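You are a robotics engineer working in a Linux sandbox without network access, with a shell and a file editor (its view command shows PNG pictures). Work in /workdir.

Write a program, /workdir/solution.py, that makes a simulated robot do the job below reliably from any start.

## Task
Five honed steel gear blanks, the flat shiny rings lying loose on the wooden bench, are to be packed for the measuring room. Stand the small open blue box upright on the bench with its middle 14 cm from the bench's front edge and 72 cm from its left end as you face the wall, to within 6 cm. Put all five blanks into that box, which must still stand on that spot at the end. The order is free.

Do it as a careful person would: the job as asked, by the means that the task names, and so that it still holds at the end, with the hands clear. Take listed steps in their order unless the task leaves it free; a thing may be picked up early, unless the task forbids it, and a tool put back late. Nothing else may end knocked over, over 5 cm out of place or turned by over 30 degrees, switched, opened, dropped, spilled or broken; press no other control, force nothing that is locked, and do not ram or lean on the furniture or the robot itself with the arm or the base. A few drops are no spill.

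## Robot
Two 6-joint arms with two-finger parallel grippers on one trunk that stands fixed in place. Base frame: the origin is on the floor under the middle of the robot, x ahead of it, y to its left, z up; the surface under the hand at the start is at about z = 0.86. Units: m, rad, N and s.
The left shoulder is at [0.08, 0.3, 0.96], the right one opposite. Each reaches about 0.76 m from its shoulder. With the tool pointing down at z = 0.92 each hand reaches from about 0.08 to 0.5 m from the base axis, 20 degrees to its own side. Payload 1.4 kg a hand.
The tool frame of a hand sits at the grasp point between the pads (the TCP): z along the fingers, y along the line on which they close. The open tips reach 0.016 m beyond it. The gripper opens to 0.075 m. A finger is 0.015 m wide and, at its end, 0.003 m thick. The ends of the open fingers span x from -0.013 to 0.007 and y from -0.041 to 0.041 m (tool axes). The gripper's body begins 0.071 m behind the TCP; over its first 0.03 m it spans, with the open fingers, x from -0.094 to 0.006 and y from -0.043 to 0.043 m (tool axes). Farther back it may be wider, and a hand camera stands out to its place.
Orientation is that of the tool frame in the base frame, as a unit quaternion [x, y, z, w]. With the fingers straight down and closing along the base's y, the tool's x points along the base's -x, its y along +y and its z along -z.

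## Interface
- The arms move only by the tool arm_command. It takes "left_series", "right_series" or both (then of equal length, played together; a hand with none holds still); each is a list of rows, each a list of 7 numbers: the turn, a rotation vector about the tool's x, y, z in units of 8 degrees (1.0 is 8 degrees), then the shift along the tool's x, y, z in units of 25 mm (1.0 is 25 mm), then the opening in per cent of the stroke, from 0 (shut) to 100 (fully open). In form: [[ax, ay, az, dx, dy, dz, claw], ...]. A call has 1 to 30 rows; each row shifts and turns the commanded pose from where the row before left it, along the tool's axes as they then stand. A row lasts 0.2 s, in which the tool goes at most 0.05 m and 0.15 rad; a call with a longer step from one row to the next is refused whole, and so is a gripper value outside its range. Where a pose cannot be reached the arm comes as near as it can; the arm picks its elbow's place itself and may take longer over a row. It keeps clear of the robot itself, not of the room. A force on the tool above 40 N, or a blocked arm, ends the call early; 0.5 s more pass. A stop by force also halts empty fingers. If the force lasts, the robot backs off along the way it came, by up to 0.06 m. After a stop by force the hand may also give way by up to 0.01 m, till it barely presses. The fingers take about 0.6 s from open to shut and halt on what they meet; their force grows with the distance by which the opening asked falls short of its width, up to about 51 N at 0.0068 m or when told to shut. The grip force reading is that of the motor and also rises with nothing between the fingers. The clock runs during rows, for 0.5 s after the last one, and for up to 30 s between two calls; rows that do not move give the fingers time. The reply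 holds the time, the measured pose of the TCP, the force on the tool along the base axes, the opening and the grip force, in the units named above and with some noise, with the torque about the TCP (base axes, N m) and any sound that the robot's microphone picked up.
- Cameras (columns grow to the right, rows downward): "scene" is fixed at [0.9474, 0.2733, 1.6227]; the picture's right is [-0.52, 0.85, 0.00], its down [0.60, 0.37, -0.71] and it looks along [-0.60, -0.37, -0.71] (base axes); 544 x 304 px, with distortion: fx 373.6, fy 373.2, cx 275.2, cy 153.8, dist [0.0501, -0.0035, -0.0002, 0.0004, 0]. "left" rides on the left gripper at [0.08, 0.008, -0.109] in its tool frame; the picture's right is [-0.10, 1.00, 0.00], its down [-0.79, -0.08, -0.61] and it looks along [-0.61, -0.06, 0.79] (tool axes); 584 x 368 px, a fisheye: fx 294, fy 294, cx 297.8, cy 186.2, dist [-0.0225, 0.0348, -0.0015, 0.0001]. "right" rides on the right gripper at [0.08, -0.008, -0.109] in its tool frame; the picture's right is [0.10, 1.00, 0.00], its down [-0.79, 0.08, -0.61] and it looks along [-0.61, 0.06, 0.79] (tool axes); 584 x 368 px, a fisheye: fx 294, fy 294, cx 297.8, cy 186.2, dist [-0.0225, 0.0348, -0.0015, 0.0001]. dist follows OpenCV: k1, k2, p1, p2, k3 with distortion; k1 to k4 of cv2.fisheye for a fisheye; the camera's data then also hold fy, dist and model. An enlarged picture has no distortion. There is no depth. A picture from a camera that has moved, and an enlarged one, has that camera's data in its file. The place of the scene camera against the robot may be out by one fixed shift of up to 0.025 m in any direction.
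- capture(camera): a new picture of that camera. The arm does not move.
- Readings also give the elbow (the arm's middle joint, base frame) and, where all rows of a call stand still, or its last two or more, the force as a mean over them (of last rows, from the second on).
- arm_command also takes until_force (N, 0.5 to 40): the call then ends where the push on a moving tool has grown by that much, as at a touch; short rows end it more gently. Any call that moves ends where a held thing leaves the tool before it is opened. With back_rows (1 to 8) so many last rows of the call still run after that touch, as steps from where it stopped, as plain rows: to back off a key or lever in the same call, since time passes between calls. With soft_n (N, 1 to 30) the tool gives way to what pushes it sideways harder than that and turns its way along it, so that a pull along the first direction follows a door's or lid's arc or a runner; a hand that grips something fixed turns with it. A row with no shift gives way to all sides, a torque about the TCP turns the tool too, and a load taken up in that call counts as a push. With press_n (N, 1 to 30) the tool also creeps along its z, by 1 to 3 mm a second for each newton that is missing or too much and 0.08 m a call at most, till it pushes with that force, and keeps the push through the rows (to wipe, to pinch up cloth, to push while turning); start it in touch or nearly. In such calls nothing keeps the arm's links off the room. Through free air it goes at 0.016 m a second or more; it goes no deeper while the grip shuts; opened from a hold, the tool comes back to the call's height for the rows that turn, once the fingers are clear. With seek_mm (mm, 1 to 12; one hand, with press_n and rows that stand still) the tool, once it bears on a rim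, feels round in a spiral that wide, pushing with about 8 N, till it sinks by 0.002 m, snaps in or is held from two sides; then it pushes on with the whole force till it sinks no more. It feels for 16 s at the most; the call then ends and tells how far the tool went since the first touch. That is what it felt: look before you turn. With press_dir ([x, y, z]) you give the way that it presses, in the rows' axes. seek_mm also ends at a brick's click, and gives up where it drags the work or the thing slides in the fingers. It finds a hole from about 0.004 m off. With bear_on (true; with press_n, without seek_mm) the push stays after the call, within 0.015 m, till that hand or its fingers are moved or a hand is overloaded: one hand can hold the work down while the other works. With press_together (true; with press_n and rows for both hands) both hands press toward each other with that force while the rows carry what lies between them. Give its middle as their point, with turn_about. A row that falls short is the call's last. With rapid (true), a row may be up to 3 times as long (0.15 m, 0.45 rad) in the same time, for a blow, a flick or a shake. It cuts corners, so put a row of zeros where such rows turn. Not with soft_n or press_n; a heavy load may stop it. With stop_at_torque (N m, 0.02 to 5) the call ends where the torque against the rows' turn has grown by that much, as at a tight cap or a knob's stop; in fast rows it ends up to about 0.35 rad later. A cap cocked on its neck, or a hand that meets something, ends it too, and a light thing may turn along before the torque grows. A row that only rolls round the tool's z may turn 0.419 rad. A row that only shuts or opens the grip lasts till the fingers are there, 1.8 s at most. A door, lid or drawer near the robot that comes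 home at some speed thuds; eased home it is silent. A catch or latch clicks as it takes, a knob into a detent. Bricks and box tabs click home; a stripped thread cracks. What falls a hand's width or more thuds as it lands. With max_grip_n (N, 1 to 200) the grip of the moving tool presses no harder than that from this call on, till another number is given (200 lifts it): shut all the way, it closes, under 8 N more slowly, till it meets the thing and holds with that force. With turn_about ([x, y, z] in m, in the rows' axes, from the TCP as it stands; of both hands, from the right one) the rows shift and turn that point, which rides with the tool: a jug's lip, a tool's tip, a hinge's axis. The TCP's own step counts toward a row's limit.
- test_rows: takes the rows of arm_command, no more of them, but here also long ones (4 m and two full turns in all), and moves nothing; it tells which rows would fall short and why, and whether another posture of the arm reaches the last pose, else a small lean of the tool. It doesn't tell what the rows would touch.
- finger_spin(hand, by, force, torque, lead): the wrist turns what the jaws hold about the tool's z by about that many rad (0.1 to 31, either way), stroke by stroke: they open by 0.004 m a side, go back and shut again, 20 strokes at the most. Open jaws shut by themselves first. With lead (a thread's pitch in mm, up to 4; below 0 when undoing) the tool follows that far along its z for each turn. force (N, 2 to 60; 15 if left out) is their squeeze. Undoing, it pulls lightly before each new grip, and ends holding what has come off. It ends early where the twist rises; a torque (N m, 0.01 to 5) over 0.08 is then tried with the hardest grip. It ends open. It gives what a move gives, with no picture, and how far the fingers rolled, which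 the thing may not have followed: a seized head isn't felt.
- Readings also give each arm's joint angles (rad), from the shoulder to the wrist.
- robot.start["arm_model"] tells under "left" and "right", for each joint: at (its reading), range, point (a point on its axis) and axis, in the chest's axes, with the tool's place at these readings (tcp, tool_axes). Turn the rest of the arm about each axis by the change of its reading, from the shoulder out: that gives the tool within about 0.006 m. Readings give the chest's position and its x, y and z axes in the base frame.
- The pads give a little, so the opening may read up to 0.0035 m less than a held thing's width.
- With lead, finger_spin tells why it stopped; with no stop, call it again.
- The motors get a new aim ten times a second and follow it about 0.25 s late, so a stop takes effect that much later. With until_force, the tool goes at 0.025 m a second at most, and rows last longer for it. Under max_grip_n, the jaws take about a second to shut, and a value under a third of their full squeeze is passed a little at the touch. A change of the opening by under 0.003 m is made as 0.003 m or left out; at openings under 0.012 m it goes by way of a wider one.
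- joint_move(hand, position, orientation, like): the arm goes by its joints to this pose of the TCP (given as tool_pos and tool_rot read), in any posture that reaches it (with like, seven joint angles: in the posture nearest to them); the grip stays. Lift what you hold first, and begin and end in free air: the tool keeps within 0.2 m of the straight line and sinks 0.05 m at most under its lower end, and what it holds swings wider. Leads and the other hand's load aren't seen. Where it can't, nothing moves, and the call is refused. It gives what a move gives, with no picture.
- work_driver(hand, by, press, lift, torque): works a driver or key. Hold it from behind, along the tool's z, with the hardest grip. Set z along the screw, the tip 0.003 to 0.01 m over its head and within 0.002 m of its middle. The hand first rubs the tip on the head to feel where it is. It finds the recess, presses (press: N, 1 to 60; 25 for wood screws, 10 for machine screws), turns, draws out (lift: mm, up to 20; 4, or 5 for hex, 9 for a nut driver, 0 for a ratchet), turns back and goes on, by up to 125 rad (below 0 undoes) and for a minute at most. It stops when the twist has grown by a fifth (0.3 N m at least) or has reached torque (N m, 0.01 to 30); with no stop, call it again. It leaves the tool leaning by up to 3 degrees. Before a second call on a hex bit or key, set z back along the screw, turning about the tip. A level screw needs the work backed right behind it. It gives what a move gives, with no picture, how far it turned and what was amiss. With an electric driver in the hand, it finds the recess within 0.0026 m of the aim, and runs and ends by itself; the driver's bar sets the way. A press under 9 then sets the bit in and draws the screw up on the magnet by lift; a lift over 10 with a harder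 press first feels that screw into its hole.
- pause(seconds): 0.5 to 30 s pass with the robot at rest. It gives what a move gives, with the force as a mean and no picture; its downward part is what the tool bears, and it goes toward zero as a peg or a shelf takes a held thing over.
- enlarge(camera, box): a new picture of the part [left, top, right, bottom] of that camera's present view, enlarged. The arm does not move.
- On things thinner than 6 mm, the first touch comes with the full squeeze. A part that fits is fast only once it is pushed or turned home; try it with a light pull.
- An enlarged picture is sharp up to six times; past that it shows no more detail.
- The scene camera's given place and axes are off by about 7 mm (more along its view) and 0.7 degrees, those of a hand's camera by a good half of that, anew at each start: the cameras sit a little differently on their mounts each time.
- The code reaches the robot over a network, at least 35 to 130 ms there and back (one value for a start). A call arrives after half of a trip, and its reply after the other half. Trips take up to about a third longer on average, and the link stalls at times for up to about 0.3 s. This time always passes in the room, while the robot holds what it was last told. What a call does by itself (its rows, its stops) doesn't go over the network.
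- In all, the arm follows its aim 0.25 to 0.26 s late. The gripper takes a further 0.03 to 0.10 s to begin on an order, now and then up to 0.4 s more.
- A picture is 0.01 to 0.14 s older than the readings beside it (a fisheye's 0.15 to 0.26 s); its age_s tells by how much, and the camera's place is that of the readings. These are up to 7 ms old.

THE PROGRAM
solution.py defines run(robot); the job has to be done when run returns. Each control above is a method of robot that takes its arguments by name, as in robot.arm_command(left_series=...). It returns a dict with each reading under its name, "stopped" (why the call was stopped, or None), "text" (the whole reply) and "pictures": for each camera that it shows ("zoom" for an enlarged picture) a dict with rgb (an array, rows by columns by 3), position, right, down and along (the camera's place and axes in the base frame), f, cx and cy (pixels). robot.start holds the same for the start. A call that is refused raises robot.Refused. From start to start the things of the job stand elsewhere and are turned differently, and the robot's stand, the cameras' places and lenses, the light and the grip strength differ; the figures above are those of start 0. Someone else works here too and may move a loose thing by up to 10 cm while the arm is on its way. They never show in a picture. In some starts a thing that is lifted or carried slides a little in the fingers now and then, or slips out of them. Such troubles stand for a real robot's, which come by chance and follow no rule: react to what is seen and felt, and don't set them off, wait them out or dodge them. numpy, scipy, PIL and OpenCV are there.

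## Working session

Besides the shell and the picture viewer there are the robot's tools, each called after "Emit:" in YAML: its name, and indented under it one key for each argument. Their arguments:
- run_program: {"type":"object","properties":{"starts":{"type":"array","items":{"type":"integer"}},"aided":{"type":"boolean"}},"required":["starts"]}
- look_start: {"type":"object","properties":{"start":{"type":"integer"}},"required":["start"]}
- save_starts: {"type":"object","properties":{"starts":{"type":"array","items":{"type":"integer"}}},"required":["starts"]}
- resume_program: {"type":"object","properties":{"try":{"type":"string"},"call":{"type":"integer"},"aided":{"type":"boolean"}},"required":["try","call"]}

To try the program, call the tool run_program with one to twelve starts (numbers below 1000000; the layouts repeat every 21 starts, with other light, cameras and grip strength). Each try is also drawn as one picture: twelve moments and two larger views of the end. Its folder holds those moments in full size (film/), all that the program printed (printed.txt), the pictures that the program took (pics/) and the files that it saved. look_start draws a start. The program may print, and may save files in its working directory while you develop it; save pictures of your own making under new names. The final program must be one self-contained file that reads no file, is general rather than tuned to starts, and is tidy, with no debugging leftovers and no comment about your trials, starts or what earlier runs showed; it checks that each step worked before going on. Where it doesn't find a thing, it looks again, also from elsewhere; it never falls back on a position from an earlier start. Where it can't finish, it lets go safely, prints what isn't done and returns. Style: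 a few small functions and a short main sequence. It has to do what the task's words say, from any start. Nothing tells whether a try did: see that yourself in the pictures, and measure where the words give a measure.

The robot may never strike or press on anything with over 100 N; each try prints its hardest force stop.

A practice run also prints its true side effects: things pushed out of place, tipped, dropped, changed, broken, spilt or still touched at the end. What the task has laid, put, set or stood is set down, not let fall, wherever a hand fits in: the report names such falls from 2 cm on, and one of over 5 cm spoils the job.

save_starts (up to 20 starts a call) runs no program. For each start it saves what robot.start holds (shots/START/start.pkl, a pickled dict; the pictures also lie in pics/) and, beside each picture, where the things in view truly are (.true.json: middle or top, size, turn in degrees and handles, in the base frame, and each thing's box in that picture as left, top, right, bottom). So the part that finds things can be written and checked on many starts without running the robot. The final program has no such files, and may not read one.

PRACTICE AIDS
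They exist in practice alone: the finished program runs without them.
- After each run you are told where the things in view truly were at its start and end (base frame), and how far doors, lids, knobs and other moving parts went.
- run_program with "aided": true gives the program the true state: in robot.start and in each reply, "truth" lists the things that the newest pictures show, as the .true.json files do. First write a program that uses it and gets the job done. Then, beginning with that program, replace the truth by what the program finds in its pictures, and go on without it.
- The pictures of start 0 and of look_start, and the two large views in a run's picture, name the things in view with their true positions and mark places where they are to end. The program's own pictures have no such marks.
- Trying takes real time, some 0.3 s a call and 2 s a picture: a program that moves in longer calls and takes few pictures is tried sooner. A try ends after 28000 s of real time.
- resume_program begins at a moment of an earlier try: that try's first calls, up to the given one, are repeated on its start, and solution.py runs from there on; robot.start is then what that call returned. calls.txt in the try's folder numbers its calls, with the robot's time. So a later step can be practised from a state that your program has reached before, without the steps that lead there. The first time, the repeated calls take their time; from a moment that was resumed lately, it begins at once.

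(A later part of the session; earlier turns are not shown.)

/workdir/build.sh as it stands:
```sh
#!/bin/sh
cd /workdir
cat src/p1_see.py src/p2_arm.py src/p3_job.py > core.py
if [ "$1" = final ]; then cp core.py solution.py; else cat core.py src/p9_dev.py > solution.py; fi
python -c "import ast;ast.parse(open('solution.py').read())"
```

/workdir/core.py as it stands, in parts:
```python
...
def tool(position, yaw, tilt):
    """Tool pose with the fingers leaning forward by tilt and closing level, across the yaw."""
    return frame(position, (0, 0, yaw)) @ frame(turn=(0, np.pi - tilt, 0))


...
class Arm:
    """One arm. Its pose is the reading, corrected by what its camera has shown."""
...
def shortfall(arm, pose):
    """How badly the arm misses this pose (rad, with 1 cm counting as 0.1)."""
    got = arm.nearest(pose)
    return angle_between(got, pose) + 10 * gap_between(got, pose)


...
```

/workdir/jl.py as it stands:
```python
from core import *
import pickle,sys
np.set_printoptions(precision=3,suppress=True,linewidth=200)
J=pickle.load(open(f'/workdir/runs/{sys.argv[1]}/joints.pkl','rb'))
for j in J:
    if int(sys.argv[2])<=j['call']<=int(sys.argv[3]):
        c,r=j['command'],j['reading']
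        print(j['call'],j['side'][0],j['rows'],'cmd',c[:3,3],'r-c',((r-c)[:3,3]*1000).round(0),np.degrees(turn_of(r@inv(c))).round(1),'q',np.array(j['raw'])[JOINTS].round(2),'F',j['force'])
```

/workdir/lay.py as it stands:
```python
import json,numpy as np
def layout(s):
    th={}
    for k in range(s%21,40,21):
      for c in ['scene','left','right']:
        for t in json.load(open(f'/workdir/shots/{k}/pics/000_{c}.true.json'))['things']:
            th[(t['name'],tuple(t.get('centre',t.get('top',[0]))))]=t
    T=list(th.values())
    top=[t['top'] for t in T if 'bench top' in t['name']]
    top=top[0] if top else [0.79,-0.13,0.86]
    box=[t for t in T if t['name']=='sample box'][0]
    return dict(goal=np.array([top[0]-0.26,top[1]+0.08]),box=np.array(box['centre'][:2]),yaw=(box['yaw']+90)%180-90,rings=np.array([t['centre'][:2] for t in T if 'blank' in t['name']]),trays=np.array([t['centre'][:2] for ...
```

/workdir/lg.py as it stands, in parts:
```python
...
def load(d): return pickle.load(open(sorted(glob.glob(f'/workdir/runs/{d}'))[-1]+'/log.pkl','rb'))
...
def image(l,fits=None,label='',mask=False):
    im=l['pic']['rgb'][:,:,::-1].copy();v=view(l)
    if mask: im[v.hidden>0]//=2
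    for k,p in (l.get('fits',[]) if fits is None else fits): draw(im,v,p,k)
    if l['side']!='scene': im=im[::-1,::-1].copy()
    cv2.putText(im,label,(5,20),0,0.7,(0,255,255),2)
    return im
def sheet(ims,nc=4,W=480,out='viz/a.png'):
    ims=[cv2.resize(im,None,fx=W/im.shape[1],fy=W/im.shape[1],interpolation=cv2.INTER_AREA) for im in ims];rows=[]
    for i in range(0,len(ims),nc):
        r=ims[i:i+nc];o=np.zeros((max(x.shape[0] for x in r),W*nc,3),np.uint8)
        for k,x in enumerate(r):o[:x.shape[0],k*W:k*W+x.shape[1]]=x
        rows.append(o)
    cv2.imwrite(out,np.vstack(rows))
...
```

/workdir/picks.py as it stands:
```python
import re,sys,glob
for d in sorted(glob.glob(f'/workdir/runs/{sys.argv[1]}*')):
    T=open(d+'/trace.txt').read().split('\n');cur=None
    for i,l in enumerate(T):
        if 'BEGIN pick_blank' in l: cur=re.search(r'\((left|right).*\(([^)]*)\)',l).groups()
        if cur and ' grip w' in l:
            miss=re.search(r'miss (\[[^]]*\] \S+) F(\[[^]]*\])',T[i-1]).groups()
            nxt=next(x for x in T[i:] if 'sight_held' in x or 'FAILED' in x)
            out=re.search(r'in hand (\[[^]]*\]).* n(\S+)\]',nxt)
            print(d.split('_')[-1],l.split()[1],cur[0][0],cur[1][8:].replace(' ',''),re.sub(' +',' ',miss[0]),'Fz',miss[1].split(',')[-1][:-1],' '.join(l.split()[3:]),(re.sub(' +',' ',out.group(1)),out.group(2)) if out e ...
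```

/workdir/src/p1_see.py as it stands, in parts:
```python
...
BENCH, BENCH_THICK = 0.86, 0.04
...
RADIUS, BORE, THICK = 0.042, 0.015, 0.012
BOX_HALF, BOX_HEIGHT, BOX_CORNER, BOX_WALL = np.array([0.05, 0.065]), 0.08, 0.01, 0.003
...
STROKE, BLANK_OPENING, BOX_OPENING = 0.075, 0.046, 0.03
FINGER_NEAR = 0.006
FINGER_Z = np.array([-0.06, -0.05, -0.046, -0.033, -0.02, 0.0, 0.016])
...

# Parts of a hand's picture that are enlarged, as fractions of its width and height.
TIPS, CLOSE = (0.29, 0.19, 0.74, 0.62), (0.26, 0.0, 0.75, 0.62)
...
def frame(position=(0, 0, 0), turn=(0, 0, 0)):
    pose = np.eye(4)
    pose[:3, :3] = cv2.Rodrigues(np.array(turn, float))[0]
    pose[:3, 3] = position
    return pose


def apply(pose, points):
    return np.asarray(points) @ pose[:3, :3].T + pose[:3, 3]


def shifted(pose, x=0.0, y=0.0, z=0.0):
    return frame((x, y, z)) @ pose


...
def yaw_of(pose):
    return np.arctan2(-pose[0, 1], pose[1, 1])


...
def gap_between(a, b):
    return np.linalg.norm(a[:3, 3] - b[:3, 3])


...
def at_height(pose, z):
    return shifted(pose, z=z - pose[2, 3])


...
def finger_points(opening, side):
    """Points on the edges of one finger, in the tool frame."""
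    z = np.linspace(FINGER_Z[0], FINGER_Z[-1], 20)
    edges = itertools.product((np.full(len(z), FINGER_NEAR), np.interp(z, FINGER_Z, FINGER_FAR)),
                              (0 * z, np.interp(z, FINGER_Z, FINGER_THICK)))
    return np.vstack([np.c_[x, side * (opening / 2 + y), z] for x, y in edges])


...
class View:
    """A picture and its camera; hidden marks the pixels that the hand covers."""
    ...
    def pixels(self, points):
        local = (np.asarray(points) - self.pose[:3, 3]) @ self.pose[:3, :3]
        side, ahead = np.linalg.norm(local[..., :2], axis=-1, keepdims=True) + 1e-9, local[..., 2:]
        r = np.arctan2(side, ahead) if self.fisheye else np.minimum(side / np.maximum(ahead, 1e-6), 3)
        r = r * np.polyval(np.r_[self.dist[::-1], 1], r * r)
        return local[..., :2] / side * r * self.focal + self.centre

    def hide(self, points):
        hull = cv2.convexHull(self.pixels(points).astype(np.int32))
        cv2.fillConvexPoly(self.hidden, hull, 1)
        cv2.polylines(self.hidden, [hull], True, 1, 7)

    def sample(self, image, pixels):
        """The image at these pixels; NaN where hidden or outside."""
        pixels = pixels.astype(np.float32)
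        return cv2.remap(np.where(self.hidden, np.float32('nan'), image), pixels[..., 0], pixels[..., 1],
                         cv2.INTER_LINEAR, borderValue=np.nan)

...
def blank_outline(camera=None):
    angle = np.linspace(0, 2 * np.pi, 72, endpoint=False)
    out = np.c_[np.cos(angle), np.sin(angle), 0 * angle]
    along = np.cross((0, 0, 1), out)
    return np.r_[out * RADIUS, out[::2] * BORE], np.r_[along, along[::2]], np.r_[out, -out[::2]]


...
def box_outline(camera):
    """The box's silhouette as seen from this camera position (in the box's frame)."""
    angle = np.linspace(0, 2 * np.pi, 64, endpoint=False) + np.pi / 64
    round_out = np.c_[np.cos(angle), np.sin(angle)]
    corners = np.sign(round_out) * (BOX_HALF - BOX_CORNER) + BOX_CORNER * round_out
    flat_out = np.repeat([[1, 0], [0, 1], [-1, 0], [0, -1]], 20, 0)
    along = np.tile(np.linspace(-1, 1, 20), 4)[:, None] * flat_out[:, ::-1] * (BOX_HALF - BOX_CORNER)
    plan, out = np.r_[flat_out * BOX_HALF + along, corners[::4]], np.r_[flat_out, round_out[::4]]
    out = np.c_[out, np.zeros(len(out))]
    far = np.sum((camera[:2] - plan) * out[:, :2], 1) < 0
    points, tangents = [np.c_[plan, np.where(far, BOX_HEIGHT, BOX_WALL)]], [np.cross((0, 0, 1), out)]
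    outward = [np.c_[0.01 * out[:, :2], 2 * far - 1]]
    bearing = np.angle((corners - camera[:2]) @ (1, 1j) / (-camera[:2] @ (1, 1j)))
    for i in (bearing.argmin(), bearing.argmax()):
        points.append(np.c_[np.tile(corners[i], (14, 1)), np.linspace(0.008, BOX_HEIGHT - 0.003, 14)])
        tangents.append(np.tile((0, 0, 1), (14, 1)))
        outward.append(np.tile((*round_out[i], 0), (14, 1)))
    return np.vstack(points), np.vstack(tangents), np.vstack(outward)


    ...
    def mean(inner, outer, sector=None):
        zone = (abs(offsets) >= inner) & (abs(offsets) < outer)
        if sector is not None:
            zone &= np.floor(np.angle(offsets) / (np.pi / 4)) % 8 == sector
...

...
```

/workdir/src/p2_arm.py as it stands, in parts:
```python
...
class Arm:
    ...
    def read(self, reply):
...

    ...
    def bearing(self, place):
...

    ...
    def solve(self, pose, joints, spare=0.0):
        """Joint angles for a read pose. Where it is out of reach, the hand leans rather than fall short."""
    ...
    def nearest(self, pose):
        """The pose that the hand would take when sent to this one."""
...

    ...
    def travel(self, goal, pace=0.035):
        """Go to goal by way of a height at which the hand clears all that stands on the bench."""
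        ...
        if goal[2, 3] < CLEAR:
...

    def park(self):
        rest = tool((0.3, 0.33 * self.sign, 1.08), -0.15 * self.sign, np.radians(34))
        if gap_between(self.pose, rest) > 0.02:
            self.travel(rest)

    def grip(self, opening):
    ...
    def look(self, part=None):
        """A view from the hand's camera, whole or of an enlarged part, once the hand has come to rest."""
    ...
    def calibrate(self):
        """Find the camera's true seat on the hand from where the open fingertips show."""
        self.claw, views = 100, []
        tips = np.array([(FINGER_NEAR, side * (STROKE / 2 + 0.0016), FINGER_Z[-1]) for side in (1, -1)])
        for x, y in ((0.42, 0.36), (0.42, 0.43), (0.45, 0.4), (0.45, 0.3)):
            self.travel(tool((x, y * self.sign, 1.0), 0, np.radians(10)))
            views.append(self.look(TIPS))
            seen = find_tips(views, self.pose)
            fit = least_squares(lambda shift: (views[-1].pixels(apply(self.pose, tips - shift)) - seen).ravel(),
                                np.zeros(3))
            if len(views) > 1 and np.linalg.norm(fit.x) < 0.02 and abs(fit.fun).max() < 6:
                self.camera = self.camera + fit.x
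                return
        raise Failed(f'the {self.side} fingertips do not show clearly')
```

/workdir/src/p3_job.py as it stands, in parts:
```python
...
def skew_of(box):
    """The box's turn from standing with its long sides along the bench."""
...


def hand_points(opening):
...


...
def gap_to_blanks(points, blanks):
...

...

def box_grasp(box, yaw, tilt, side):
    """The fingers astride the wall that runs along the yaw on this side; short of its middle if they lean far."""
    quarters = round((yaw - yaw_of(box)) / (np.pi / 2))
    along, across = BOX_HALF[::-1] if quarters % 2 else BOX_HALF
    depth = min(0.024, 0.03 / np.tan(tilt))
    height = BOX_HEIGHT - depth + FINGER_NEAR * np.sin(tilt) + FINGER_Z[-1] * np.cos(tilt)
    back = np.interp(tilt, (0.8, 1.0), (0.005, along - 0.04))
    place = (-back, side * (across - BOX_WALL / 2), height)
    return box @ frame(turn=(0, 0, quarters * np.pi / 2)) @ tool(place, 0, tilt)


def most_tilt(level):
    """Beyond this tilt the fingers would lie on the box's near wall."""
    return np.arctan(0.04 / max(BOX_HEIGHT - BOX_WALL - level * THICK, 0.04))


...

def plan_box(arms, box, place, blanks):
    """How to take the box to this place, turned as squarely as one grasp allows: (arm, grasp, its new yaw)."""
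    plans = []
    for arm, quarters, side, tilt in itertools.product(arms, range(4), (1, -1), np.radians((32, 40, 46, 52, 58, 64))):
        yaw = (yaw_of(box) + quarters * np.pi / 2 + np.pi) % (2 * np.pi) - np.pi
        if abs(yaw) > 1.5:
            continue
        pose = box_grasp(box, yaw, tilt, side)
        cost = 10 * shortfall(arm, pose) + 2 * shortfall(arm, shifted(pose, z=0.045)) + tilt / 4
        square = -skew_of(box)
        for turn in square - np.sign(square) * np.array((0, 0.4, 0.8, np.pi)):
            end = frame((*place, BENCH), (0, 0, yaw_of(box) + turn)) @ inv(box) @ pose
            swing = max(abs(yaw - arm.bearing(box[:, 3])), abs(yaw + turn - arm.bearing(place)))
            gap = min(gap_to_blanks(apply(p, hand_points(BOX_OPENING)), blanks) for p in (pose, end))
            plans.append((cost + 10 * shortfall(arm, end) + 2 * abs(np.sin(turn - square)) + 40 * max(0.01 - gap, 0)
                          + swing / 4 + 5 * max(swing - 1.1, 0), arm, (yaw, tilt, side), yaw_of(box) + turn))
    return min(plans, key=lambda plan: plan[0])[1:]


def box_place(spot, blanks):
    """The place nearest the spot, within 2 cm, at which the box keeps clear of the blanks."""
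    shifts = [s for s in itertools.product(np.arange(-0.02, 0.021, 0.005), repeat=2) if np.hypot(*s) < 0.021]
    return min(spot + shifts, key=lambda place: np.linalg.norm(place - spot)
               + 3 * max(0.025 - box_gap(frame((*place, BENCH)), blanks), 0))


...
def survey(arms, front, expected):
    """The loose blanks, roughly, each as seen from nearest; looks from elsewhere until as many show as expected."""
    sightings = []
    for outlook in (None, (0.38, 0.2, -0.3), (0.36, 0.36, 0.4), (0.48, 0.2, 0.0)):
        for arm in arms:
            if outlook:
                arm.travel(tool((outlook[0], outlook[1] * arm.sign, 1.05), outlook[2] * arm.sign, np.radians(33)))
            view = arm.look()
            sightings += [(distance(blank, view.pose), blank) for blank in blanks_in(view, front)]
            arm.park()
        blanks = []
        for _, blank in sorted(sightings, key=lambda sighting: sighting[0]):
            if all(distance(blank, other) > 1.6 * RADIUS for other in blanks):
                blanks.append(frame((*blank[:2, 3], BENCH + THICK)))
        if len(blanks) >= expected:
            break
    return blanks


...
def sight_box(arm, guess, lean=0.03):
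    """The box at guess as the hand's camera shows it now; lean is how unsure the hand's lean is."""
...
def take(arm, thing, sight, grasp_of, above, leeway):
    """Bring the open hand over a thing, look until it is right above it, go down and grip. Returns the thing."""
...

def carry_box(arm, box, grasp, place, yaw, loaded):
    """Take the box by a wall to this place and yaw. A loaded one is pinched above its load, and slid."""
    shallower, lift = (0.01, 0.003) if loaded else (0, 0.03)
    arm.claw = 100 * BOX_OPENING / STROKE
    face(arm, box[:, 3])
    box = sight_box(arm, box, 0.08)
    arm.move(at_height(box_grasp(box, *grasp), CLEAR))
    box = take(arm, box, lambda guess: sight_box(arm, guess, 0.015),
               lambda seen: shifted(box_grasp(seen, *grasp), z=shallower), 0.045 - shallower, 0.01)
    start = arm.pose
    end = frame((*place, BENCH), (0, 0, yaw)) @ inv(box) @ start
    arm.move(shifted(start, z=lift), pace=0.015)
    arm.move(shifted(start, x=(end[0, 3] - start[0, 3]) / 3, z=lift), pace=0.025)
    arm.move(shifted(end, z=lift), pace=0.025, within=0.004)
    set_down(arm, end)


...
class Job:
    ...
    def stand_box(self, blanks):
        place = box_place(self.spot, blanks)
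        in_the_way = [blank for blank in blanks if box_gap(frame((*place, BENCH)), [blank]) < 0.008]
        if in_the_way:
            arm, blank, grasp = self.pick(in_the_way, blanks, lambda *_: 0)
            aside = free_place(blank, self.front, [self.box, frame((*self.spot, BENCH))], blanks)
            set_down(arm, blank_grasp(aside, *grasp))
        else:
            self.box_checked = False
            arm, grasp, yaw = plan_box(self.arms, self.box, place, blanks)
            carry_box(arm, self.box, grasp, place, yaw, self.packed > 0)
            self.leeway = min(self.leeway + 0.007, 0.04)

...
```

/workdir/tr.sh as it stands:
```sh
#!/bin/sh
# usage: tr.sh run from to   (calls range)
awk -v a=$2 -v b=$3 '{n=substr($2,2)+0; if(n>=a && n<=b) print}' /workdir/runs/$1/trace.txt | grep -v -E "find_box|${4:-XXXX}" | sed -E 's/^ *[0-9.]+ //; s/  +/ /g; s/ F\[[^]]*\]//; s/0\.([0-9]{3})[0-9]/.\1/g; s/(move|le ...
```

```bash
cd /workdir && ./tr.sh 014_start28 20 95 "relax|survey" | cut -c1-130 | head -40
```

```text
#21 move <.514 .046 1.0100 y-29.1 t33.0 r0.0> miss [ 2.5 -2. 1. ] 0.7 w.074
#23 look L5 None
#24 move <.514 .046 1.0100 y-29.2 t33.0 r0.0> miss [-0.8 1.1 -0.6] 0.5 w.074
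#26 look L6 None
#26 level_by [.739 -.078 .881 y88.1 n-4.4,0.3] lean [-1.9 4. ] rise -.004
#26 inspect_box (left, [.728 -.077 .860 y88.1 n0.0,0.0])
#27 move <.310 .460 1.0200 y10.9 t17.0 r0.0> miss [ 0.2 -0.7 -0.6] 0.4 w.074
#29 look L7 None
#29 find_corner (.385, .720)
#30 move <.355 .660 .985 y16.9 t17.0 r0.0> miss [1. 1.3 1.1] 0.4 w.074
#31 move <.355 .660 .930 y16.9 t17.0 r0.0> miss [-3.4 -0.1 -1. ] 0.4 w.074
#33 look L8 None
#33 find_corner (.386, .727)
#33 find_spot [.526 .007]
#34 move <.352 .660 .985 y16.7 t16.6 r-0.1> miss [ 0.7 -1. -2.5] 0.2 w.074
#35 move <.300 .330 1.0800 y-8.6 t34.0 r0.0> miss [0.1 0.2 4.6] 0.5 w.074
#35 BEGIN inspect_box (., (left, right), [.728 -.077 .860 y88.1 n0.0,0.0])
#37 move <.547 -.118 1.0100 y20.4 t33.0 r0.0> miss [-2.8 -1.5 -2.6] 0.9 w.074
#39 look L10 None
#40 move <.550 -.127 1.0100 y19.4 t33.0 r0.0> miss [3.4 1.2 1.2] 0.6 w.074
#42 look L11 None
#42 level_by [.725 -.067 .843 y84.9 n3.4,-3.2] lean [-4.1 -2.1] rise .009
#42 inspect_box (right, [.735 -.076 .860 y84.8 n0.0,0.0])
#43 move <.300 -.330 1.0800 y8.6 t34.0 r0.0> miss [-2.7 0.2 -0.4] 0.4 w.074
#45 look L12 None
#47 look L13 None
#47 plan_box (right, (-.090, 1.1170, -1), 3.1416)
#47 BEGIN carry_box (right, [.735 -.076 .860 y84.8 n0.0,0.0], (-.090, 1.1170, -1), [ .526 -.012], 3.1416, False)
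#48 move <.553 -.136 1.0100 y18.3 t33.0 r0.0> miss [-0.8 0.6 1.8] 0.4 w.030
#50 look L14 None
#50 level_by [.735 -.073 .859 y84.6 n-0.0,0.4] lean [-3.7 -2.2] rise .009
#51 move <.705 -.118 .985 y-5.4 t64.0 r0.0> miss [ 0.2 -0.7 0.5] 0.5 w.030
#53 move <.705 -.118 .982 y-5.4 t64.0 r0.0> miss [0.2 0.4 2.2] 0.2 w.030
#55 look L15 None
#55 FAILED carry_box the box is no longer where it was seen
#56 move <.300 -.330 1.0800 y8.6 t34.0 r0.0> miss [ 1.7 -1.8 0.9] 0.6 w.030
#56 BEGIN inspect_box (., (left, right), [.735 -.076 .860 y84.8 n0.0,0.0])
#58 move <.555 -.142 1.0100 y17.6 t33.0 r0.0> miss [-1.2 -0.6 -1.1] 0.5 w.030
#60 look L17 None
#61 move <.560 -.158 1.0100 y15.8 t33.0 r0.0> miss [ 1.3 -0. 0.7] 0.2 w.030
```

```bash
cd /workdir && ./tr.sh 014_start28 61 100 "relax|survey|look" | cut -c1-130 | head -22; python - <<'EOF'
from lg import *
A=load('014_start27');B=load('014_start28')
idx=[i for i,l in enumerate(A) if l['tag']=='sight_blank' and i>64][:2]
sheet([image(A[i],label=f'27 L{i}') for i in [59,61,63,65]+idx]+[image(B[i],label=f'28 L{i}') for i in (18,22)],4,480)
EOF
```

```text
#61 move <.560 -.158 1.0100 y15.8 t33.0 r0.0> miss [ 1.3 -0. 0.7] 0.2 w.030
#63 level_by [.816 -.089 .859 y84.0 n0.0,-0.2] lean [-3.8 -2.2] rise .009
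#63 inspect_box (right, [.816 -.089 .860 y84.0 n0.0,0.0])
#64 move <.300 -.330 1.0800 y8.6 t34.0 r0.0> miss [-0.4 0.5 2.1] 0.3 w.030
#68 plan_box (right, (-.104, 1.1170, -1), 3.1416)
#68 BEGIN carry_box (right, [.816 -.089 .860 y84.0 n0.0,0.0], (-.104, 1.1170, -1), [ .526 -.012], 3.1416, False)
#69 move <.561 -.160 1.0100 y15.5 t33.0 r0.0> miss [-1. 1.1 -3.3] 0.5 w.030
#71 level_by [.806 -.089 .863 y82.3 n1.5,0.5] lean [-3.8 -3.8] rise -.000
#72 move <.779 -.133 .985 y-7.7 t64.0 r0.0> miss [-2.5 0.4 -1.6] 20.8 w.030
#74 move <.779 -.133 .982 y-7.7 t64.0 r0.0> miss [-2.2 0.4 0.6] 20.7 w.030
#76 FAILED carry_box the box is no longer where it was seen
#77 move <.300 -.330 1.0800 y8.6 t34.0 r0.0> miss [3.9 0. 3.4] 0.9 w.030
#77 BEGIN inspect_box (., (left, right), [.816 -.089 .860 y84.0 n0.0,0.0])
#79 move <.555 -.142 1.0100 y17.6 t33.0 r0.0> miss [-0.4 0.5 -0.5] 0.2 w.030
#82 move <.560 -.158 1.0100 y15.8 t33.0 r0.0> miss [ 1.2 -2.8 0. ] 0.7 w.030
#84 level_by [.820 -.088 .857 y84.0 n-1.6,-0.2] lean [-3.6 -2.2] rise .009
#84 inspect_box (right, [.816 -.089 .860 y83.9 n0.0,0.0])
#85 move <.300 -.330 1.0800 y8.6 t34.0 r0.0> miss [ 0.5 3.1 -0. ] 0.3 w.030
#89 plan_box (right, (-.106, 1.1170, -1), 3.1416)
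#89 BEGIN carry_box (right, [.816 -.089 .860 y83.9 n0.0,0.0], (-.106, 1.1170, -1), [ .526 -.012], 3.1416, False)
#90 move <.560 -.160 1.0100 y15.6 t33.0 r0.0> miss [-0.8 -1.9 0.6] 0.4 w.030
#92 level_by [.816 -.085 .859 y83.9 n-0.0,-0.1] lean [-3.7 -2.2] rise .010
```

View /workdir/viz/a.png

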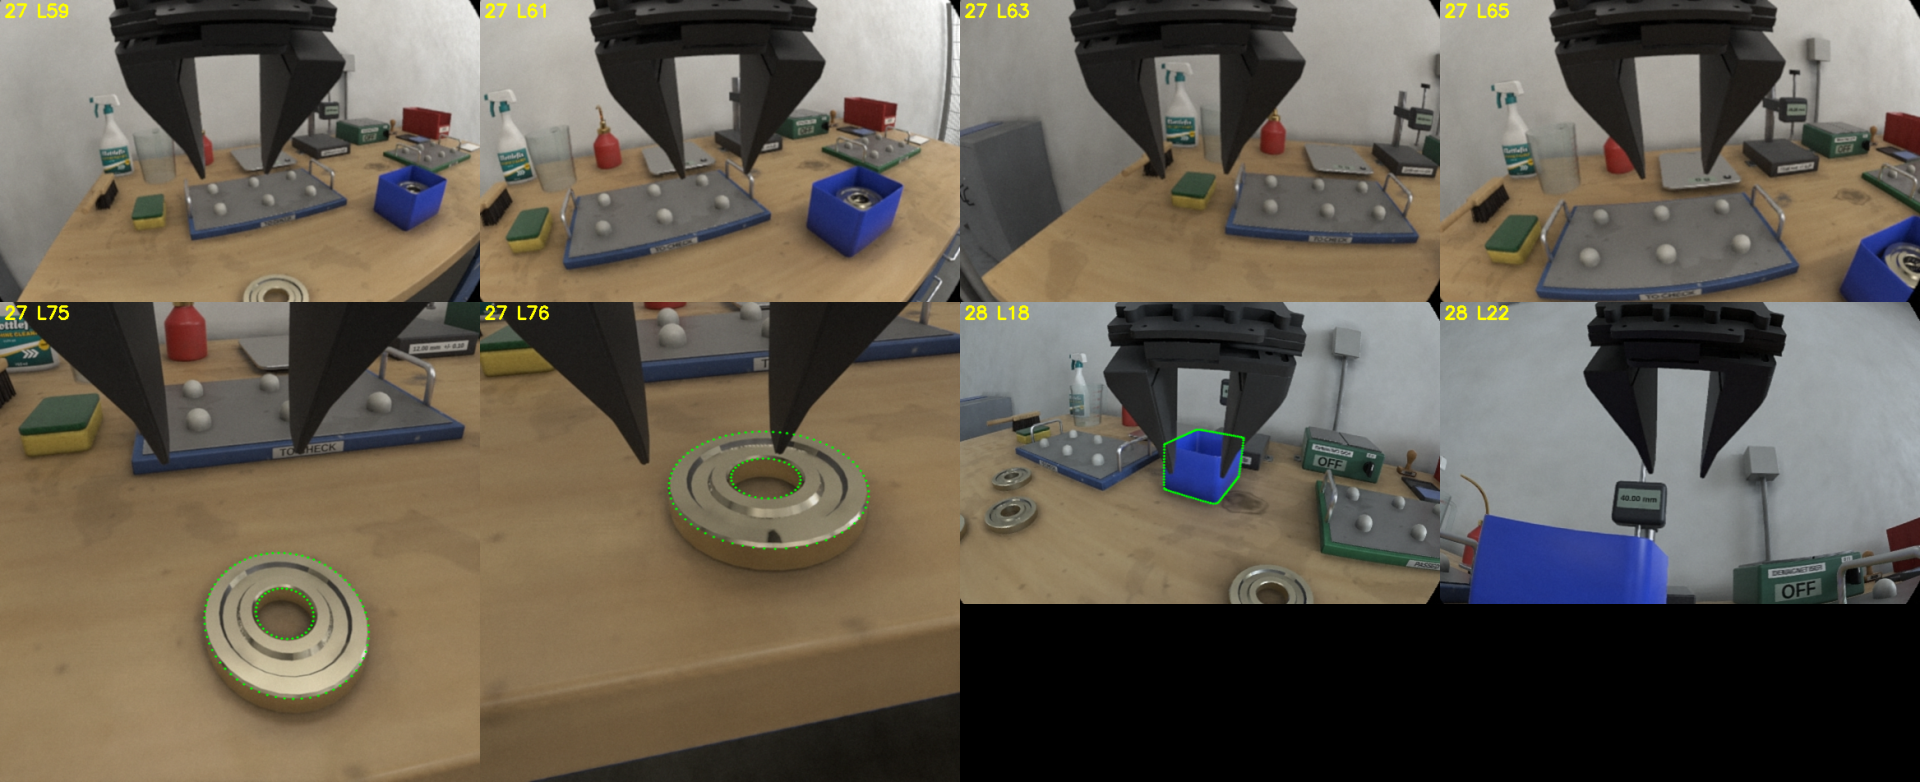

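```bash
cd /workdir && cat t_plan.py | head -20; cat > t_reach.py <<'EOF'
from core import *
import pickle
class R: start=pickle.load(open('shots/28/start.pkl','rb'))
a=Arm(R,'right');print(a.pivots[0])
for el in (0.65,0.5,0.4,0.3):
    a.low[2]=el;row=[]
    for t in (58,64,68,72,76,80):
        best=0
        for r in np.arange(0.6,0.78,0.002):
            p=tool((a.pivots[0,0]+r,-0.3,0.94),0,np.radians(t))
            if shortfall(a,p)<0.01: best=r
        row.append('%d:%.3f'%(t,best))
    print(el,*row)
EOF
python t_reach.py
```

```text
from core import *
import pickle,time,sys
from lay import layout
class R: pass
for s in range(21):
    r=R();r.start=pickle.load(open(f'shots/{s}/start.pkl','rb'));l=layout(s)
    arms=[Arm(r,'left'),Arm(r,'right')]
    box=frame((*l['box'],BENCH),(0,0,np.radians(l['yaw'])));blanks=[frame((*p,BENCH+THICK)) for p in l['rings']]
    place=box_place(l['goal'],blanks);o="%d y%.0f d%s "%(s,l['yaw'],((place-l['goal'])*1000).round().astype(int).tolist())
    t=time.time()
    for k in range(3):
        a,g,yaw=plan_box(arms,box,place,blanks);P=box_grasp(box,*g);goal=frame((*place,BENCH),(0,0,yaw))
        o+='[%s y%.0f t%.0f %.2f %.2f]'%(a.side[0],*np.degrees(g[:2]),shortfall(a,P),shortfall(a,goal@inv(box)@P));box=goal
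        if abs(skew_of(box))<.15:break
    for level in range(5):
        a,b,g=plan_pick(arms,blanks,box,blanks,[],lambda arm,*g:stacking_cost(arm,box,level,*g))
        P=stack_pose(box,level,inv(blank_grasp(np.eye(4),0,*g[1:])))
        o+=' (%s%s t%.0f c%.1f/%.1f e%.0f)'%(a.side[0],'+' if g[2]>0 else '-',np.degrees(g[1]),picking_cost(a,b,g,box,blanks),stacking_cost(a,box,level,g[1],g[2]),np.degrees(angle_between(a.nearest(at_height(P,ENTRY)),P)));blanks=[x for x in blanks if x is not b]
    print(o,'%.0fs'%(time.time()-t),flush=True)
[ 0.06   -0.3     0.9191]
0.65 58:0.686 64:0.708 68:0.720 72:0.732 76:0.742 80:0.750
0.5 58:0.692 64:0.714 68:0.726 72:0.738 76:0.748 80:0.756
0.4 58:0.696 64:0.716 68:0.730 72:0.742 76:0.752 80:0.760
0.3 58:0.696 64:0.718 68:0.732 72:0.742 76:0.752 80:0.762
```

```bash
cd /workdir && python - <<'EOF'
def sub(path, old, new):
    s=open(path).read(); assert s.count(old)==1,(path,old,s.count(old)); open(path,'w').write(s.replace(old,new))
p1,p2,p3='src/p1_see.py','src/p2_arm.py','src/p3_job.py'
sub(p1,'''    far = np.sum((camera[:2] - plan) * out[:, :2], 1) < 0
    points, tangents = [np.c_[plan, np.where(far, BOX_HEIGHT, BOX_WALL)]], [np.cross((0, 0, 1), out)]
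    outward = [np.c_[0.01 * out[:, :2], 2 * far - 1]]
''','''    near = np.sum((camera[:2] - plan) * out[:, :2], 1) > 0
    points, tangents, outward = [], [], []
    for edge, z, up in ((near, BOX_WALL, -1), (near != (camera[2] > BOX_HEIGHT), BOX_HEIGHT, 1)):
        points.append(np.c_[plan[edge], np.full(edge.sum(), z)])
        tangents.append(np.cross((0, 0, 1), out[edge]))
        outward.append(0.01 * out[edge] + (0, 0, up))
''')
s=open(p3).read()
a=s.index('def box_grasp'); b=s.index('def most_tilt')
s=s[:a]+'''def box_grasp(box, quarters, side, tilt, twist=0.0):
    """The fingers astride a side wall, coming from so many quarter turns round the box.

    For a long reach they lean far, keep to the wall's near end and may come at it askew, by twist."""
    along, across = BOX_HALF[::-1] if quarters % 2 else BOX_HALF
    inset = np.interp(tilt, (0.8, 1.0, 1.12, 1.25), (along - 0.005, 0.04, 0.04, 0.022))
    depth = min(0.024, max(0.03 / np.tan(tilt), 0.012))
    height = BOX_HEIGHT - depth + FINGER_NEAR * np.sin(tilt) + FINGER_Z[-1] * np.cos(tilt)
    place = (inset - along, side * (across - BOX_WALL / 2), height)
    return box @ frame(turn=(0, 0, quarters * np.pi / 2)) @ tool(place, twist, tilt)


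'''+s[b:]
a=s.index('def plan_box'); b=s.index('def box_place')
s=s[:a]+'''def plan_box(arms, box, place, blanks):
    """How to take the box to this place, turned as squarely as one grasp allows: (arm, grasp, the box's new pose)."""
    def cost(arm, pose):
        swing = abs(yaw_of(pose) - arm.bearing(pose[:, 3]))
        gap = gap_to_blanks(apply(pose, hand_points(BOX_OPENING)), blanks)
        return 10 * shortfall(arm, pose) + 40 * max(0.01 - gap, 0) + swing / 6 + 5 * max(swing - 1.4, 0)

    plans, square = [], -skew_of(box)
    for arm, *grasp in itertools.product(arms, range(4), (1, -1), np.radians((32, 40, 46, 52, 58, 64, 68, 72))):
        pose = box_grasp(box, *grasp)
        if abs(yaw_of(pose)) > 1.5:
            continue
        twist = np.clip(arm.bearing(pose[:, 3]) - yaw_of(pose), -0.3, 0.3) if grasp[2] > 1.15 else 0.0
        pose = box_grasp(box, *grasp, twist)
        taking = cost(arm, pose) + 2 * shortfall(arm, shifted(pose, z=0.045)) + grasp[2] / 4 + abs(twist)
        for turn in square - np.sign(square) * np.array((0, 0.4, 0.8, np.pi)):
            goal = frame((*place, BENCH), (0, 0, yaw_of(box) + turn))
            plans.append((taking + cost(arm, box_grasp(goal, *grasp)) + 2 * abs(np.sin(turn - square)),
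                          arm, (*grasp, twist), goal))
    return min(plans, key=lambda plan: plan[0])[1:]


'''+s[b:]
open(p3,'w').write(s)
sub(p3,'''def carry_box(arm, box, grasp, place, yaw, loaded):
    """Take the box by a wall to this place and yaw. A loaded one is pinched above its load, and slid."""''','''def carry_box(arm, box, grasp, goal, loaded):
    """Take the box by a wall to the goal. A loaded one is pinched above its load, and slid."""''')
sub(p3,'''    box = take(arm, box, lambda guess: sight_box(arm, guess, 0.015),
               lambda seen: shifted(box_grasp(seen, *grasp), z=shallower), 0.045 - shallower, 0.01)
    start = arm.pose
    end = frame((*place, BENCH), (0, 0, yaw)) @ inv(box) @ start
''','''    take(arm, box, lambda guess: sight_box(arm, guess, 0.015),
         lambda seen: shifted(box_grasp(seen, *grasp), z=shallower), 0.045 - shallower, 0.01)
    start = arm.pose
    end = at_height(box_grasp(goal, *grasp[:3]), start[2, 3])
''')
sub(p3,'''            arm, grasp, yaw = plan_box(self.arms, self.box, place, blanks)
            carry_box(arm, self.box, grasp, place, yaw, self.packed > 0)
''','''            arm, grasp, goal = plan_box(self.arms, self.box, place, blanks)
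            carry_box(arm, self.box, grasp, goal, self.packed > 0)
''')
EOF
./build.sh; cat > t_far.py <<'EOF'
from core import *
import pickle,sys
from lay import layout
from multiprocessing import Pool
class R: pass
def one(case):
    s,dx,dy=case
    r=R();r.start=pickle.load(open(f'shots/{s}/start.pkl','rb'));l=layout(s)
    arms=[Arm(r,'left'),Arm(r,'right')]
    box=frame((*(np.array(l['box'])+(dx,dy)),BENCH),(0,0,np.radians(l['yaw'])));blanks=[frame((*p,BENCH+THICK)) for p in l['rings']]
    place=box_place(l['goal'],blanks);o="%d %.2f %.2f y%.0f "%(s,*box[:2,3],l['yaw'])
    for k in range(3):
        a,g,goal=plan_box(arms,box,place,blanks);P=box_grasp(box,*g);E=box_grasp(goal,*g[:3])
        o+='[%s y%.0f>%.0f t%.0f w%.0f %.2f %.2f]'%(a.side[0],*np.degrees([yaw_of(P),yaw_of(E),g[2],g[3]]),shortfall(a,P),shortfall(a,E));box=goal
        if abs(skew_of(box))<.15:break
    return o
cases=[(s,0,0) for s in range(21)] if sys.argv[1]=='0' else [(s,0.095,0) for s in range(21)]+[(7,.079,-.01)]
R_=Pool(4).map(one,cases)
for a,b in zip(R_[::2],R_[1::2]+['']): print(a.ljust(80),b)
EOF
nproc; time python t_far.py 0; python t_far.py 1
```

```text
2
0 0.63 -0.11 y7 [r y7>-0 t40 w0 0.00 0.00]                                       1 0.67 -0.13 y23 [r y23>-0 t52 w0 0.00 0.00]
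2 0.63 -0.05 y-90 [r y-0>90 t46 w0 0.00 0.00]                                    3 0.68 -0.13 y-36 [r y-36>-0 t58 w0 0.00 0.00]
4 0.68 -0.08 y-90 [r y-0>90 t52 w0 0.00 0.00]                                    5 0.65 -0.05 y11 [r y11>-0 t46 w0 0.00 0.00]
6 0.63 -0.06 y37 [r y37>0 t46 w0 0.00 0.00]                                      7 0.73 -0.06 y88 [r y-2>90 t64 w0 0.00 0.00]
8 0.68 -0.16 y-42 [r y-42>-0 t58 w0 0.00 0.00]                                   9 0.69 -0.05 y-29 [l y-23>-0 t68 w6 0.00 0.00]
10 0.63 -0.03 y-76 [r y14>90 t46 w0 0.00 0.00]                                   11 0.68 0.07 y-89 [l y1>-90 t52 w0 0.00 0.00]
12 0.69 -0.18 y1 [r y1>-0 t52 w0 0.00 0.00]                                      13 0.63 -0.06 y68 [r y68>0 t46 w0 0.00 0.00]
14 0.64 0.04 y61 [l y-29>-90 t52 w0 0.00 0.00]                                   15 0.67 -0.01 y-7 [l y-7>-0 t58 w0 0.00 0.00]
16 0.67 -0.07 y26 [r y26>-0 t52 w0 0.00 0.00]                                    17 0.59 -0.05 y18 [r y18>-0 t40 w0 0.00 0.00]
18 0.58 -0.06 y62 [r y62>-0 t40 w0 0.00 0.00]                                    19 0.69 -0.05 y-85 [r y5>90 t58 w0 0.00 0.00]
20 0.69 -0.06 y-90 [r y-0>90 t58 w0 0.00 0.00]                                   
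0 0.73 -0.11 y7 [r y7>-0 t64 w0 0.00 0.00]                                       1 0.77 -0.13 y23 [r y19>-0 t68 w-4 0.00 0.00]
2 0.72 -0.05 y-90 [r y-0>90 t64 w0 0.00 0.00]                                    3 0.78 -0.13 y-36 [r y-19>-0 t68 w17 0.00 0.00]
4 0.78 -0.08 y-90 [r y14>90 t68 w14 0.00 0.00]                                   5 0.74 -0.05 y11 [r y15>-0 t68 w4 0.00 0.00]
6 0.72 -0.06 y37 [r y37>0 t64 w0 0.00 0.00]                                      7 0.82 -0.06 y88 [r y15>90 t72 w17 0.08 0.00]
8 0.78 -0.16 y-42 [r y-25>-0 t68 w17 0.00 0.00]                                  9 0.79 -0.05 y-29 [r y-12>-0 t72 w17 0.00 0.00]
10 0.72 -0.03 y-76 [r y14>90 t64 w0 0.00 0.00]                                   11 0.77 0.07 y-89 [l y-16>-90 t72 w-17 0.00 0.00]
12 0.79 -0.18 y1 [r y4>-0 t72 w3 0.00 0.00]                                      13 0.73 -0.06 y68 [r y-22>90 t64 w0 0.00 0.01]
14 0.73 0.04 y61 [l y-29>-90 t64 w0 0.00 0.00]                                   15 0.76 -0.01 y-7 [l y-20>-0 t72 w-13 0.00 0.00]
16 0.77 -0.07 y26 [r y23>-0 t72 w-3 0.00 0.00]                                   17 0.68 -0.05 y18 [r y18>-0 t58 w0 0.00 0.00]
18 0.68 -0.06 y62 [l y-28>-90 t64 w0 0.00 0.00]                                  19 0.78 -0.05 y-85 [r y16>90 t72 w11 0.00 0.00]
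20 0.79 -0.06 y-90 [r y15>90 t68 w15 0.00 0.00]                                  7 0.81 -0.07 y88 [r y15>90 t72 w17 0.00 0.00]
real	0m14.069s
user	0m25.138s
sys	0m0.201s
```

```bash
cd /workdir && python - <<'EOF'
def sub(path, old, new):
    s=open(path).read(); assert s.count(old)==1,(path,old,s.count(old)); open(path,'w').write(s.replace(old,new))
sub('src/p3_job.py',"+ grasp[2] / 4 + abs(twist)","+ grasp[2] ** 2 / 2 + abs(twist)")
EOF
./build.sh; python t_far.py 0 | grep -o -E "[0-9]+ 0\.[0-9]+ \S+ \S+ \[[^]]*\]" | awk '{printf "%s:%s%s%s ", $1,$5,$6,$7}'; cat > t_cover.py <<'EOF'
from lg import *
class R: start=pickle.load(open('shots/27/start.pkl','rb'))
a=Arm(R,'left');pic=R.start['pictures']['left'];cam=inv(a.reading)@View(pic).pose
xs,ys=np.arange(0.31,0.76,0.03),np.arange(0.56,-0.2,-0.03)
def cover(x,y,z,yaw,tilt):
    want=tool((x,y,z),yaw,np.radians(tilt));p=a.nearest(want);v=View(pic);v.pose=p@cam
    print((x,y,z,yaw,tilt),'short %.2f'%shortfall(a,want),a.solve(p,a.home).round(2))
    for s in(1,-1): v.hide(apply(p,finger_points(0.046,s)))
    C=np.zeros((len(xs),len(ys)),int)
    for i,X in enumerate(xs):
        for j,Y in enumerate(ys):
            px=v.pixels(blank_outline()[0][:72]*1.3+(X,Y,.872))
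            C[i,j]=np.isfinite(v.sample(v.warmth,px[None])).mean()>0.85 and np.hypot(X-v.pose[0,3],Y-v.pose[1,3])<0.48
    return C
Cs=[cover(*o) for o in eval(sys.argv[1])]
for i in range(len(xs))[::-1]: print('%.2f'%xs[i],*[''.join('#' if c else '.' for c in C[i]) for C in Cs],''.join(map(str,sum(Cs)[i])))
EOF
echo; python t_cover.py "[(.28,.32,1.07,-.15,24),(.3,.17,1.04,-.35,20),(.33,.42,1.04,.25,20),(.47,.27,1.05,0,27)]"
```

```text
0:[ry7>-0t40 1:[ry23>-0t46 2:[ry-0>90t46 3:[ry-36>-0t52 4:[ry-0>90t52 5:[ry11>-0t46 6:[ry37>0t40 7:[ry-2>90t64 8:[ry48>90t52 9:[ry61>90t58 10:[ry14>90t46 11:[ly1>-90t52 12:[ry1>-0t52 13:[ry68>0t46 14:[ly-29>-90t46 15:[ry-7>-0t52 16:[ry26>-0t52 17:[ry18>-0t40 18:[ry62>-0t40 19:[ry5>90t52 20:[ry-0>90t52 
(0.28, 0.32, 1.07, -0.15, 24) short 0.00 [-0.12 -0.33  1.74  1.33  1.46 -0.25]
(0.3, 0.17, 1.04, -0.35, 20) short 0.00 [ 0.51 -0.12  1.7   1.22  1.62  0.15]
(0.33, 0.42, 1.04, 0.25, 20) short 0.00 [-0.43 -0.04  1.62  1.22  1.51 -0.17]
(0.47, 0.27, 1.05, 0, 27) short 0.00 [0.08 0.31 1.21 1.15 1.61 0.07]
0.76 .......................... .......................... .......................... ..###.....#......#........ 00111000001000000100000000
0.73 .......................... .......................... .......................... ######....#.....####...... 11111100001000001111000000
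0.70 .......................... .......................... .......................... ######.#######.######..... 11111101111111011111100000
0.67 .......................... .........#................ ..#....................... ######################.... 11211111121111111111110000
0.64 .......................... ......#####............... ...#......####............ #######################... 11121122223222111111111000
0.61 ..##......##.............. ....#######......##....... ...#......#####........... #######################... 11232222224322211221111000
0.58 #####.....#............... ...########......#........ ...#.....#######.......... ########################.. 22243222234222221211111100
0.55 #####.....#............... ...########............... .........########......... ########################.. 22233222234222222111111100
0.52 ######.####.....##........ ...#########....#......... ........##########........ ####........###########... 22232212333222224311111000
0.49 #############..####....... ....########.............. ..################........ ...............######..... 11223333333321133321100000
0.46 ####################...... ....#############......##. .################......... ..................##...... 12223333333333333122000110
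0.43 #####################..... ....##############...##### ################.......... .......................... 22223333333333332211111111
0.40 ######################.... ......#################### ###############........... .......................... 22222233333333322222221111
0.37 ######################.... ..........################ ###############........... .......................... 22222222223333322222221111
0.34 ........###############... .............############# ##........................ .......................... 11000000111112222222222111
0.31 ...........############... ...............########### .......................... .......................... 00000000000111122222222111
```

```bash
cd /workdir && python t_cover.py "[(.3,.33,1.08,-.15,34),(.25,.36,1.02,0,22),(.28,.17,1.02,-.4,22),(.47,.27,1.05,0,30)]"
```

```text
(0.3, 0.33, 1.08, -0.15, 34) short 0.00 [-0.21 -0.4   1.79  1.18  1.37 -0.3 ]
(0.25, 0.36, 1.02, 0, 22) short 0.00 [-0.34 -0.44  2.01  1.21  1.44 -0.32]
(0.28, 0.17, 1.02, -0.4, 22) short 0.00 [ 0.55 -0.24  1.88  1.12  1.63  0.14]
(0.47, 0.27, 1.05, 0, 30) short 0.00 [0.08 0.25 1.3  1.07 1.61 0.07]
0.76 .......................... .......................... .......................... ..####....##....##........ 00111100001100001100000000
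0.73 .......................... .......................... .......................... ######.#######.#####...... 11111101111111011111000000
0.70 .......................... .......................... .......................... #####################..... 11111111111111111111100000
0.67 .......................... .......................... .......................... ######################.... 11111111111111111111110000
0.64 ...########............... .......................... ........###............... #######################... 11122222333111111111111000
0.61 .#############............ .......#.................. .....######.......#....... #######################... 12222334333222111121111000
0.58 ################.......... .......#.................. ....#######.......#....... ########################.. 22223334333222221121111100
0.55 #################......... .......#.................. ....########.....#........ ########################.. 22223334333322222211111100
0.52 ##################........ #......#.......#.......... ....########.....#........ ##...........#########.... 32112223222212232311110000
0.49 ###################....... ##.....#......####........ .....#######.............. ................#####..... 22111223222211223321100000
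0.46 ####################...... ##.....#.....######....... .....#######.............. ..................#....... 22111223222212222231000000
0.43 #####################..... ###.........########...... .....###########........#. .......................... 22211222222233332222100010
0.40 .........############..... ##########..########...... ......############....#### .......................... 11111122232233333322101111
0.37 ...........###########.... #####################..... ........##########..###### .......................... 11111111222333333322321111
0.34 .............#########.... #####################..... ...........############### .......................... 11111111111223333333321111
0.31 ...............######..... ####################...... ..............############ .......................... 11111111111111233333211111
```

```bash
cd /workdir && python - <<'EOF'
def sub(path, old, new):
    s=open(path).read(); assert s.count(old)==1,(path,old,s.count(old)); open(path,'w').write(s.replace(old,new))
sub('src/p3_job.py','''    for outlook in (None, (0.38, 0.2, -0.3), (0.36, 0.36, 0.4), (0.48, 0.2, 0.0)):
        for arm in arms:
            if outlook:
                arm.travel(tool((outlook[0], outlook[1] * arm.sign, 1.05), outlook[2] * arm.sign, np.radians(33)))
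            view = arm.look()
''','''    for outlook in OUTLOOKS:
        for arm in arms:
            arm.go_to(outlook)
            view = arm.look()
''')
sub('src/p2_arm.py','''    def park(self):
        rest = tool((0.3, 0.33 * self.sign, 1.08), -0.15 * self.sign, np.radians(34))
        if gap_between(self.pose, rest) > 0.02:
            self.travel(rest)
''','''    def go_to(self, outlook):
        x, y, z, yaw, tilt = outlook
        goal = tool((x, y * self.sign, z), yaw * self.sign, tilt)
        if gap_between(self.pose, goal) > 0.02:
            self.travel(goal)

    def park(self):
        self.go_to(OUTLOOKS[0])
''')
sub('src/p2_arm.py','''            self.travel(tool((x, y * self.sign, 1.0), 0, np.radians(10)))
''','''            self.go_to((x, y, 1.0, 0, np.radians(10)))
''')
sub('src/p1_see.py','''# Parts of a hand's picture''','''# Poses of the left hand (x, y, z, yaw, tilt), mirrored for the right, whose views cover the bench. The first is its rest.
OUTLOOKS = [(0.3, 0.33, 1.08, -0.15, 0.59), (0.25, 0.36, 1.02, 0, 0.38),
            (0.28, 0.17, 1.02, -0.4, 0.38), (0.47, 0.27, 1.05, 0, 0.52)]

# Parts of a hand's picture''')
EOF
./build.sh; python picks.py 014 | grep -E "stopped|start27"; python picks.py 012 | grep stopped;  ./tr.sh 014_start27 328 345 "look|survey"; python jl.py 014_start27 336 343 | cut -c1-130
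```

```text
start22 #138 r 0.4712,-1 [0.3 1. 1.4] 0.3 Fz  3.4 w0.0284 f56.6 stopped in row 6 (right hand): th
start27 #92 r 0.3840,1 [-0.3 0. 1.4] 0.2 Fz  2.8 w0.0281 f50.2 ('[-0.0021 -0.0279 0.009 ]', '0.1,0.2')
start27 #134 r 0.3840,1 [-0.1 0.5 2.5] 0.2 Fz  12.8 w0.0274 f49.6 ('[-0.0025 -0.0279 0.0102]', '0.4,-0.1')
start27 #199 r 0.4712,1 [-1.3 -1. 2. ] 0.6 Fz  3.6 w0.0281 f49.6 ('[-0.0015 -0.0277 0.0102]', '-0.3,-0.5')
start27 #241 l 0.4712,1 [ 1.2 -0.6 1.3] 0.5 Fz  -0.2 w0.0262 f49.9 ('[ 0.0129 -0.0325 0.0051]', '3.1,-3.0')
start27 #340 l 0.4712,1 [ 1.6 0.5 -0. ] 0.6 Fz  0.9 w0.0270 f49.9 stopped in row 2 (left hand): the
start27 #743 l 0.4712,-1 [0.9 0.3 0.6] 0.5 Fz  1.9 w0.0255 f50.1 stopped in row 4 (left hand): the
start35 #131 l 0.3840,1 [-0.3 -1.2 3.3] 0.4 Fz  6.0 w0.0281 f54.2 stopped in row 6 (left hand): the
start10 #166 r 0.4712,1 [0.5 0.4 2.1] 0.5 Fz  1.0 w0.0265 f54.6 stopped in row 2 (right hand): th
#328 plan_pick (left, [.344 .274 .872 y-0.0 n0.0,0.0], (-.044, .471, 1))
#328 BEGIN pick_blank (left, [.344 .274 .872 y-0.0 n0.0,0.0], (-.044, .471, 1), .291)
#329 move <.340 .301 .985 y-2.5 t27.0 r0.0> miss [2.2 1.4 0.9] 0.7 w.046
#331 level_by [.348 .274 .869 y-0.0 n0.6,-0.4] lean [0.9 0. ] rise .000
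#333 move <.345 .300 .908 y-2.5 t27.0 r0.0> miss [-2.3 0.8 -1.4] 0.3 w.046
#335 level_by [.351 .274 .873 y-0.0 n0.0,-0.1] lean [ 0.8 -0. ] rise -.000
#339 move <.347 .301 .878 y-2.5 t27.0 r0.0> miss [ 1.6 0.5 -0. ] 0.6 w.046
#340 grip w.027 f49.9
#342 TEXT time: 505.5 | left joints allow a turn about the tool's z of: [2.094, -2.269] | stopped in row 2 (left hand): the held thing left the tool; the commanded pose i
#342 FAILED move stopped in row 2 (left hand): the held thing left the tool; the commanded pose is now the measured one
#342 FAILED pick_blank stopped in row 2 (left hand): the held thing left the tool; the commanded pose is now the measured one
#343 relax <.360 .299 .919 y-2.9 t30.6 r0.1>
#344 grip w.009 f0.0
#345 move <.360 .299 .985 y-2.9 t30.6 r0.1> miss [-0.8 -0.6 -0.7] 0.0 w.009
336 l 6 cmd [0.35  0.302 0.878] r-c [-1. -0.  3.] [ 0.3 -0.2  0.3] q [-0.02 -0.11  2.36  0.42  1.53 -0.05] F [-1.1, -0.4, 2.1]
337 l 2 cmd [0.349 0.302 0.878] r-c [-0. -0.  3.] [0.1 0.2 0.4] q [-0.02 -0.11  2.36  0.42  1.52 -0.05] F [0.2, -0.5, 0.0]
338 l 2 cmd [0.348 0.301 0.877] r-c [1. 0. 2.] [-0.2 -0.   0.2] q [-0.02 -0.11  2.37  0.4   1.53 -0.05] F [1.7, 0.6, 1.2]
339 l 2 cmd [0.344 0.302 0.876] r-c [ 5. -0.  3.] [ 0.1 -1.  -0.1] q [-0.02 -0.11  2.37  0.4   1.53 -0.04] F [3.2, -0.1, 0.9]
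340 l 3 cmd [0.344 0.302 0.876] r-c [6. 1. 3.] [ 0.1 -1.1 -0.1] q [-0.03 -0.11  2.37  0.4   1.53 -0.05] F [1.7, 0.4, -0.6]
341 l 7 cmd [0.348 0.302 0.91 ] r-c [-13.   1. -14.] [ 0.2  3.6 -0.2] q [-0.03 -0.14  2.31  0.56  1.53 -0.05] F [-1.6, 0.5, -6.2]
342 l 2 cmd [0.365 0.298 0.925] r-c [-4.  1. -5.] [ 0.4  1.1 -0.3] q [-0.02 -0.18  2.27  0.51  1.52 -0.05] F [1.6, 0.9, -0.9]
343 l 2 cmd [0.361 0.299 0.92 ] r-c [-0.  0. -0.] [0.1 0.1 0. ] q [-0.02 -0.18  2.27  0.51  1.52 -0.05] F [0.1, 0.8, -0.2]
```

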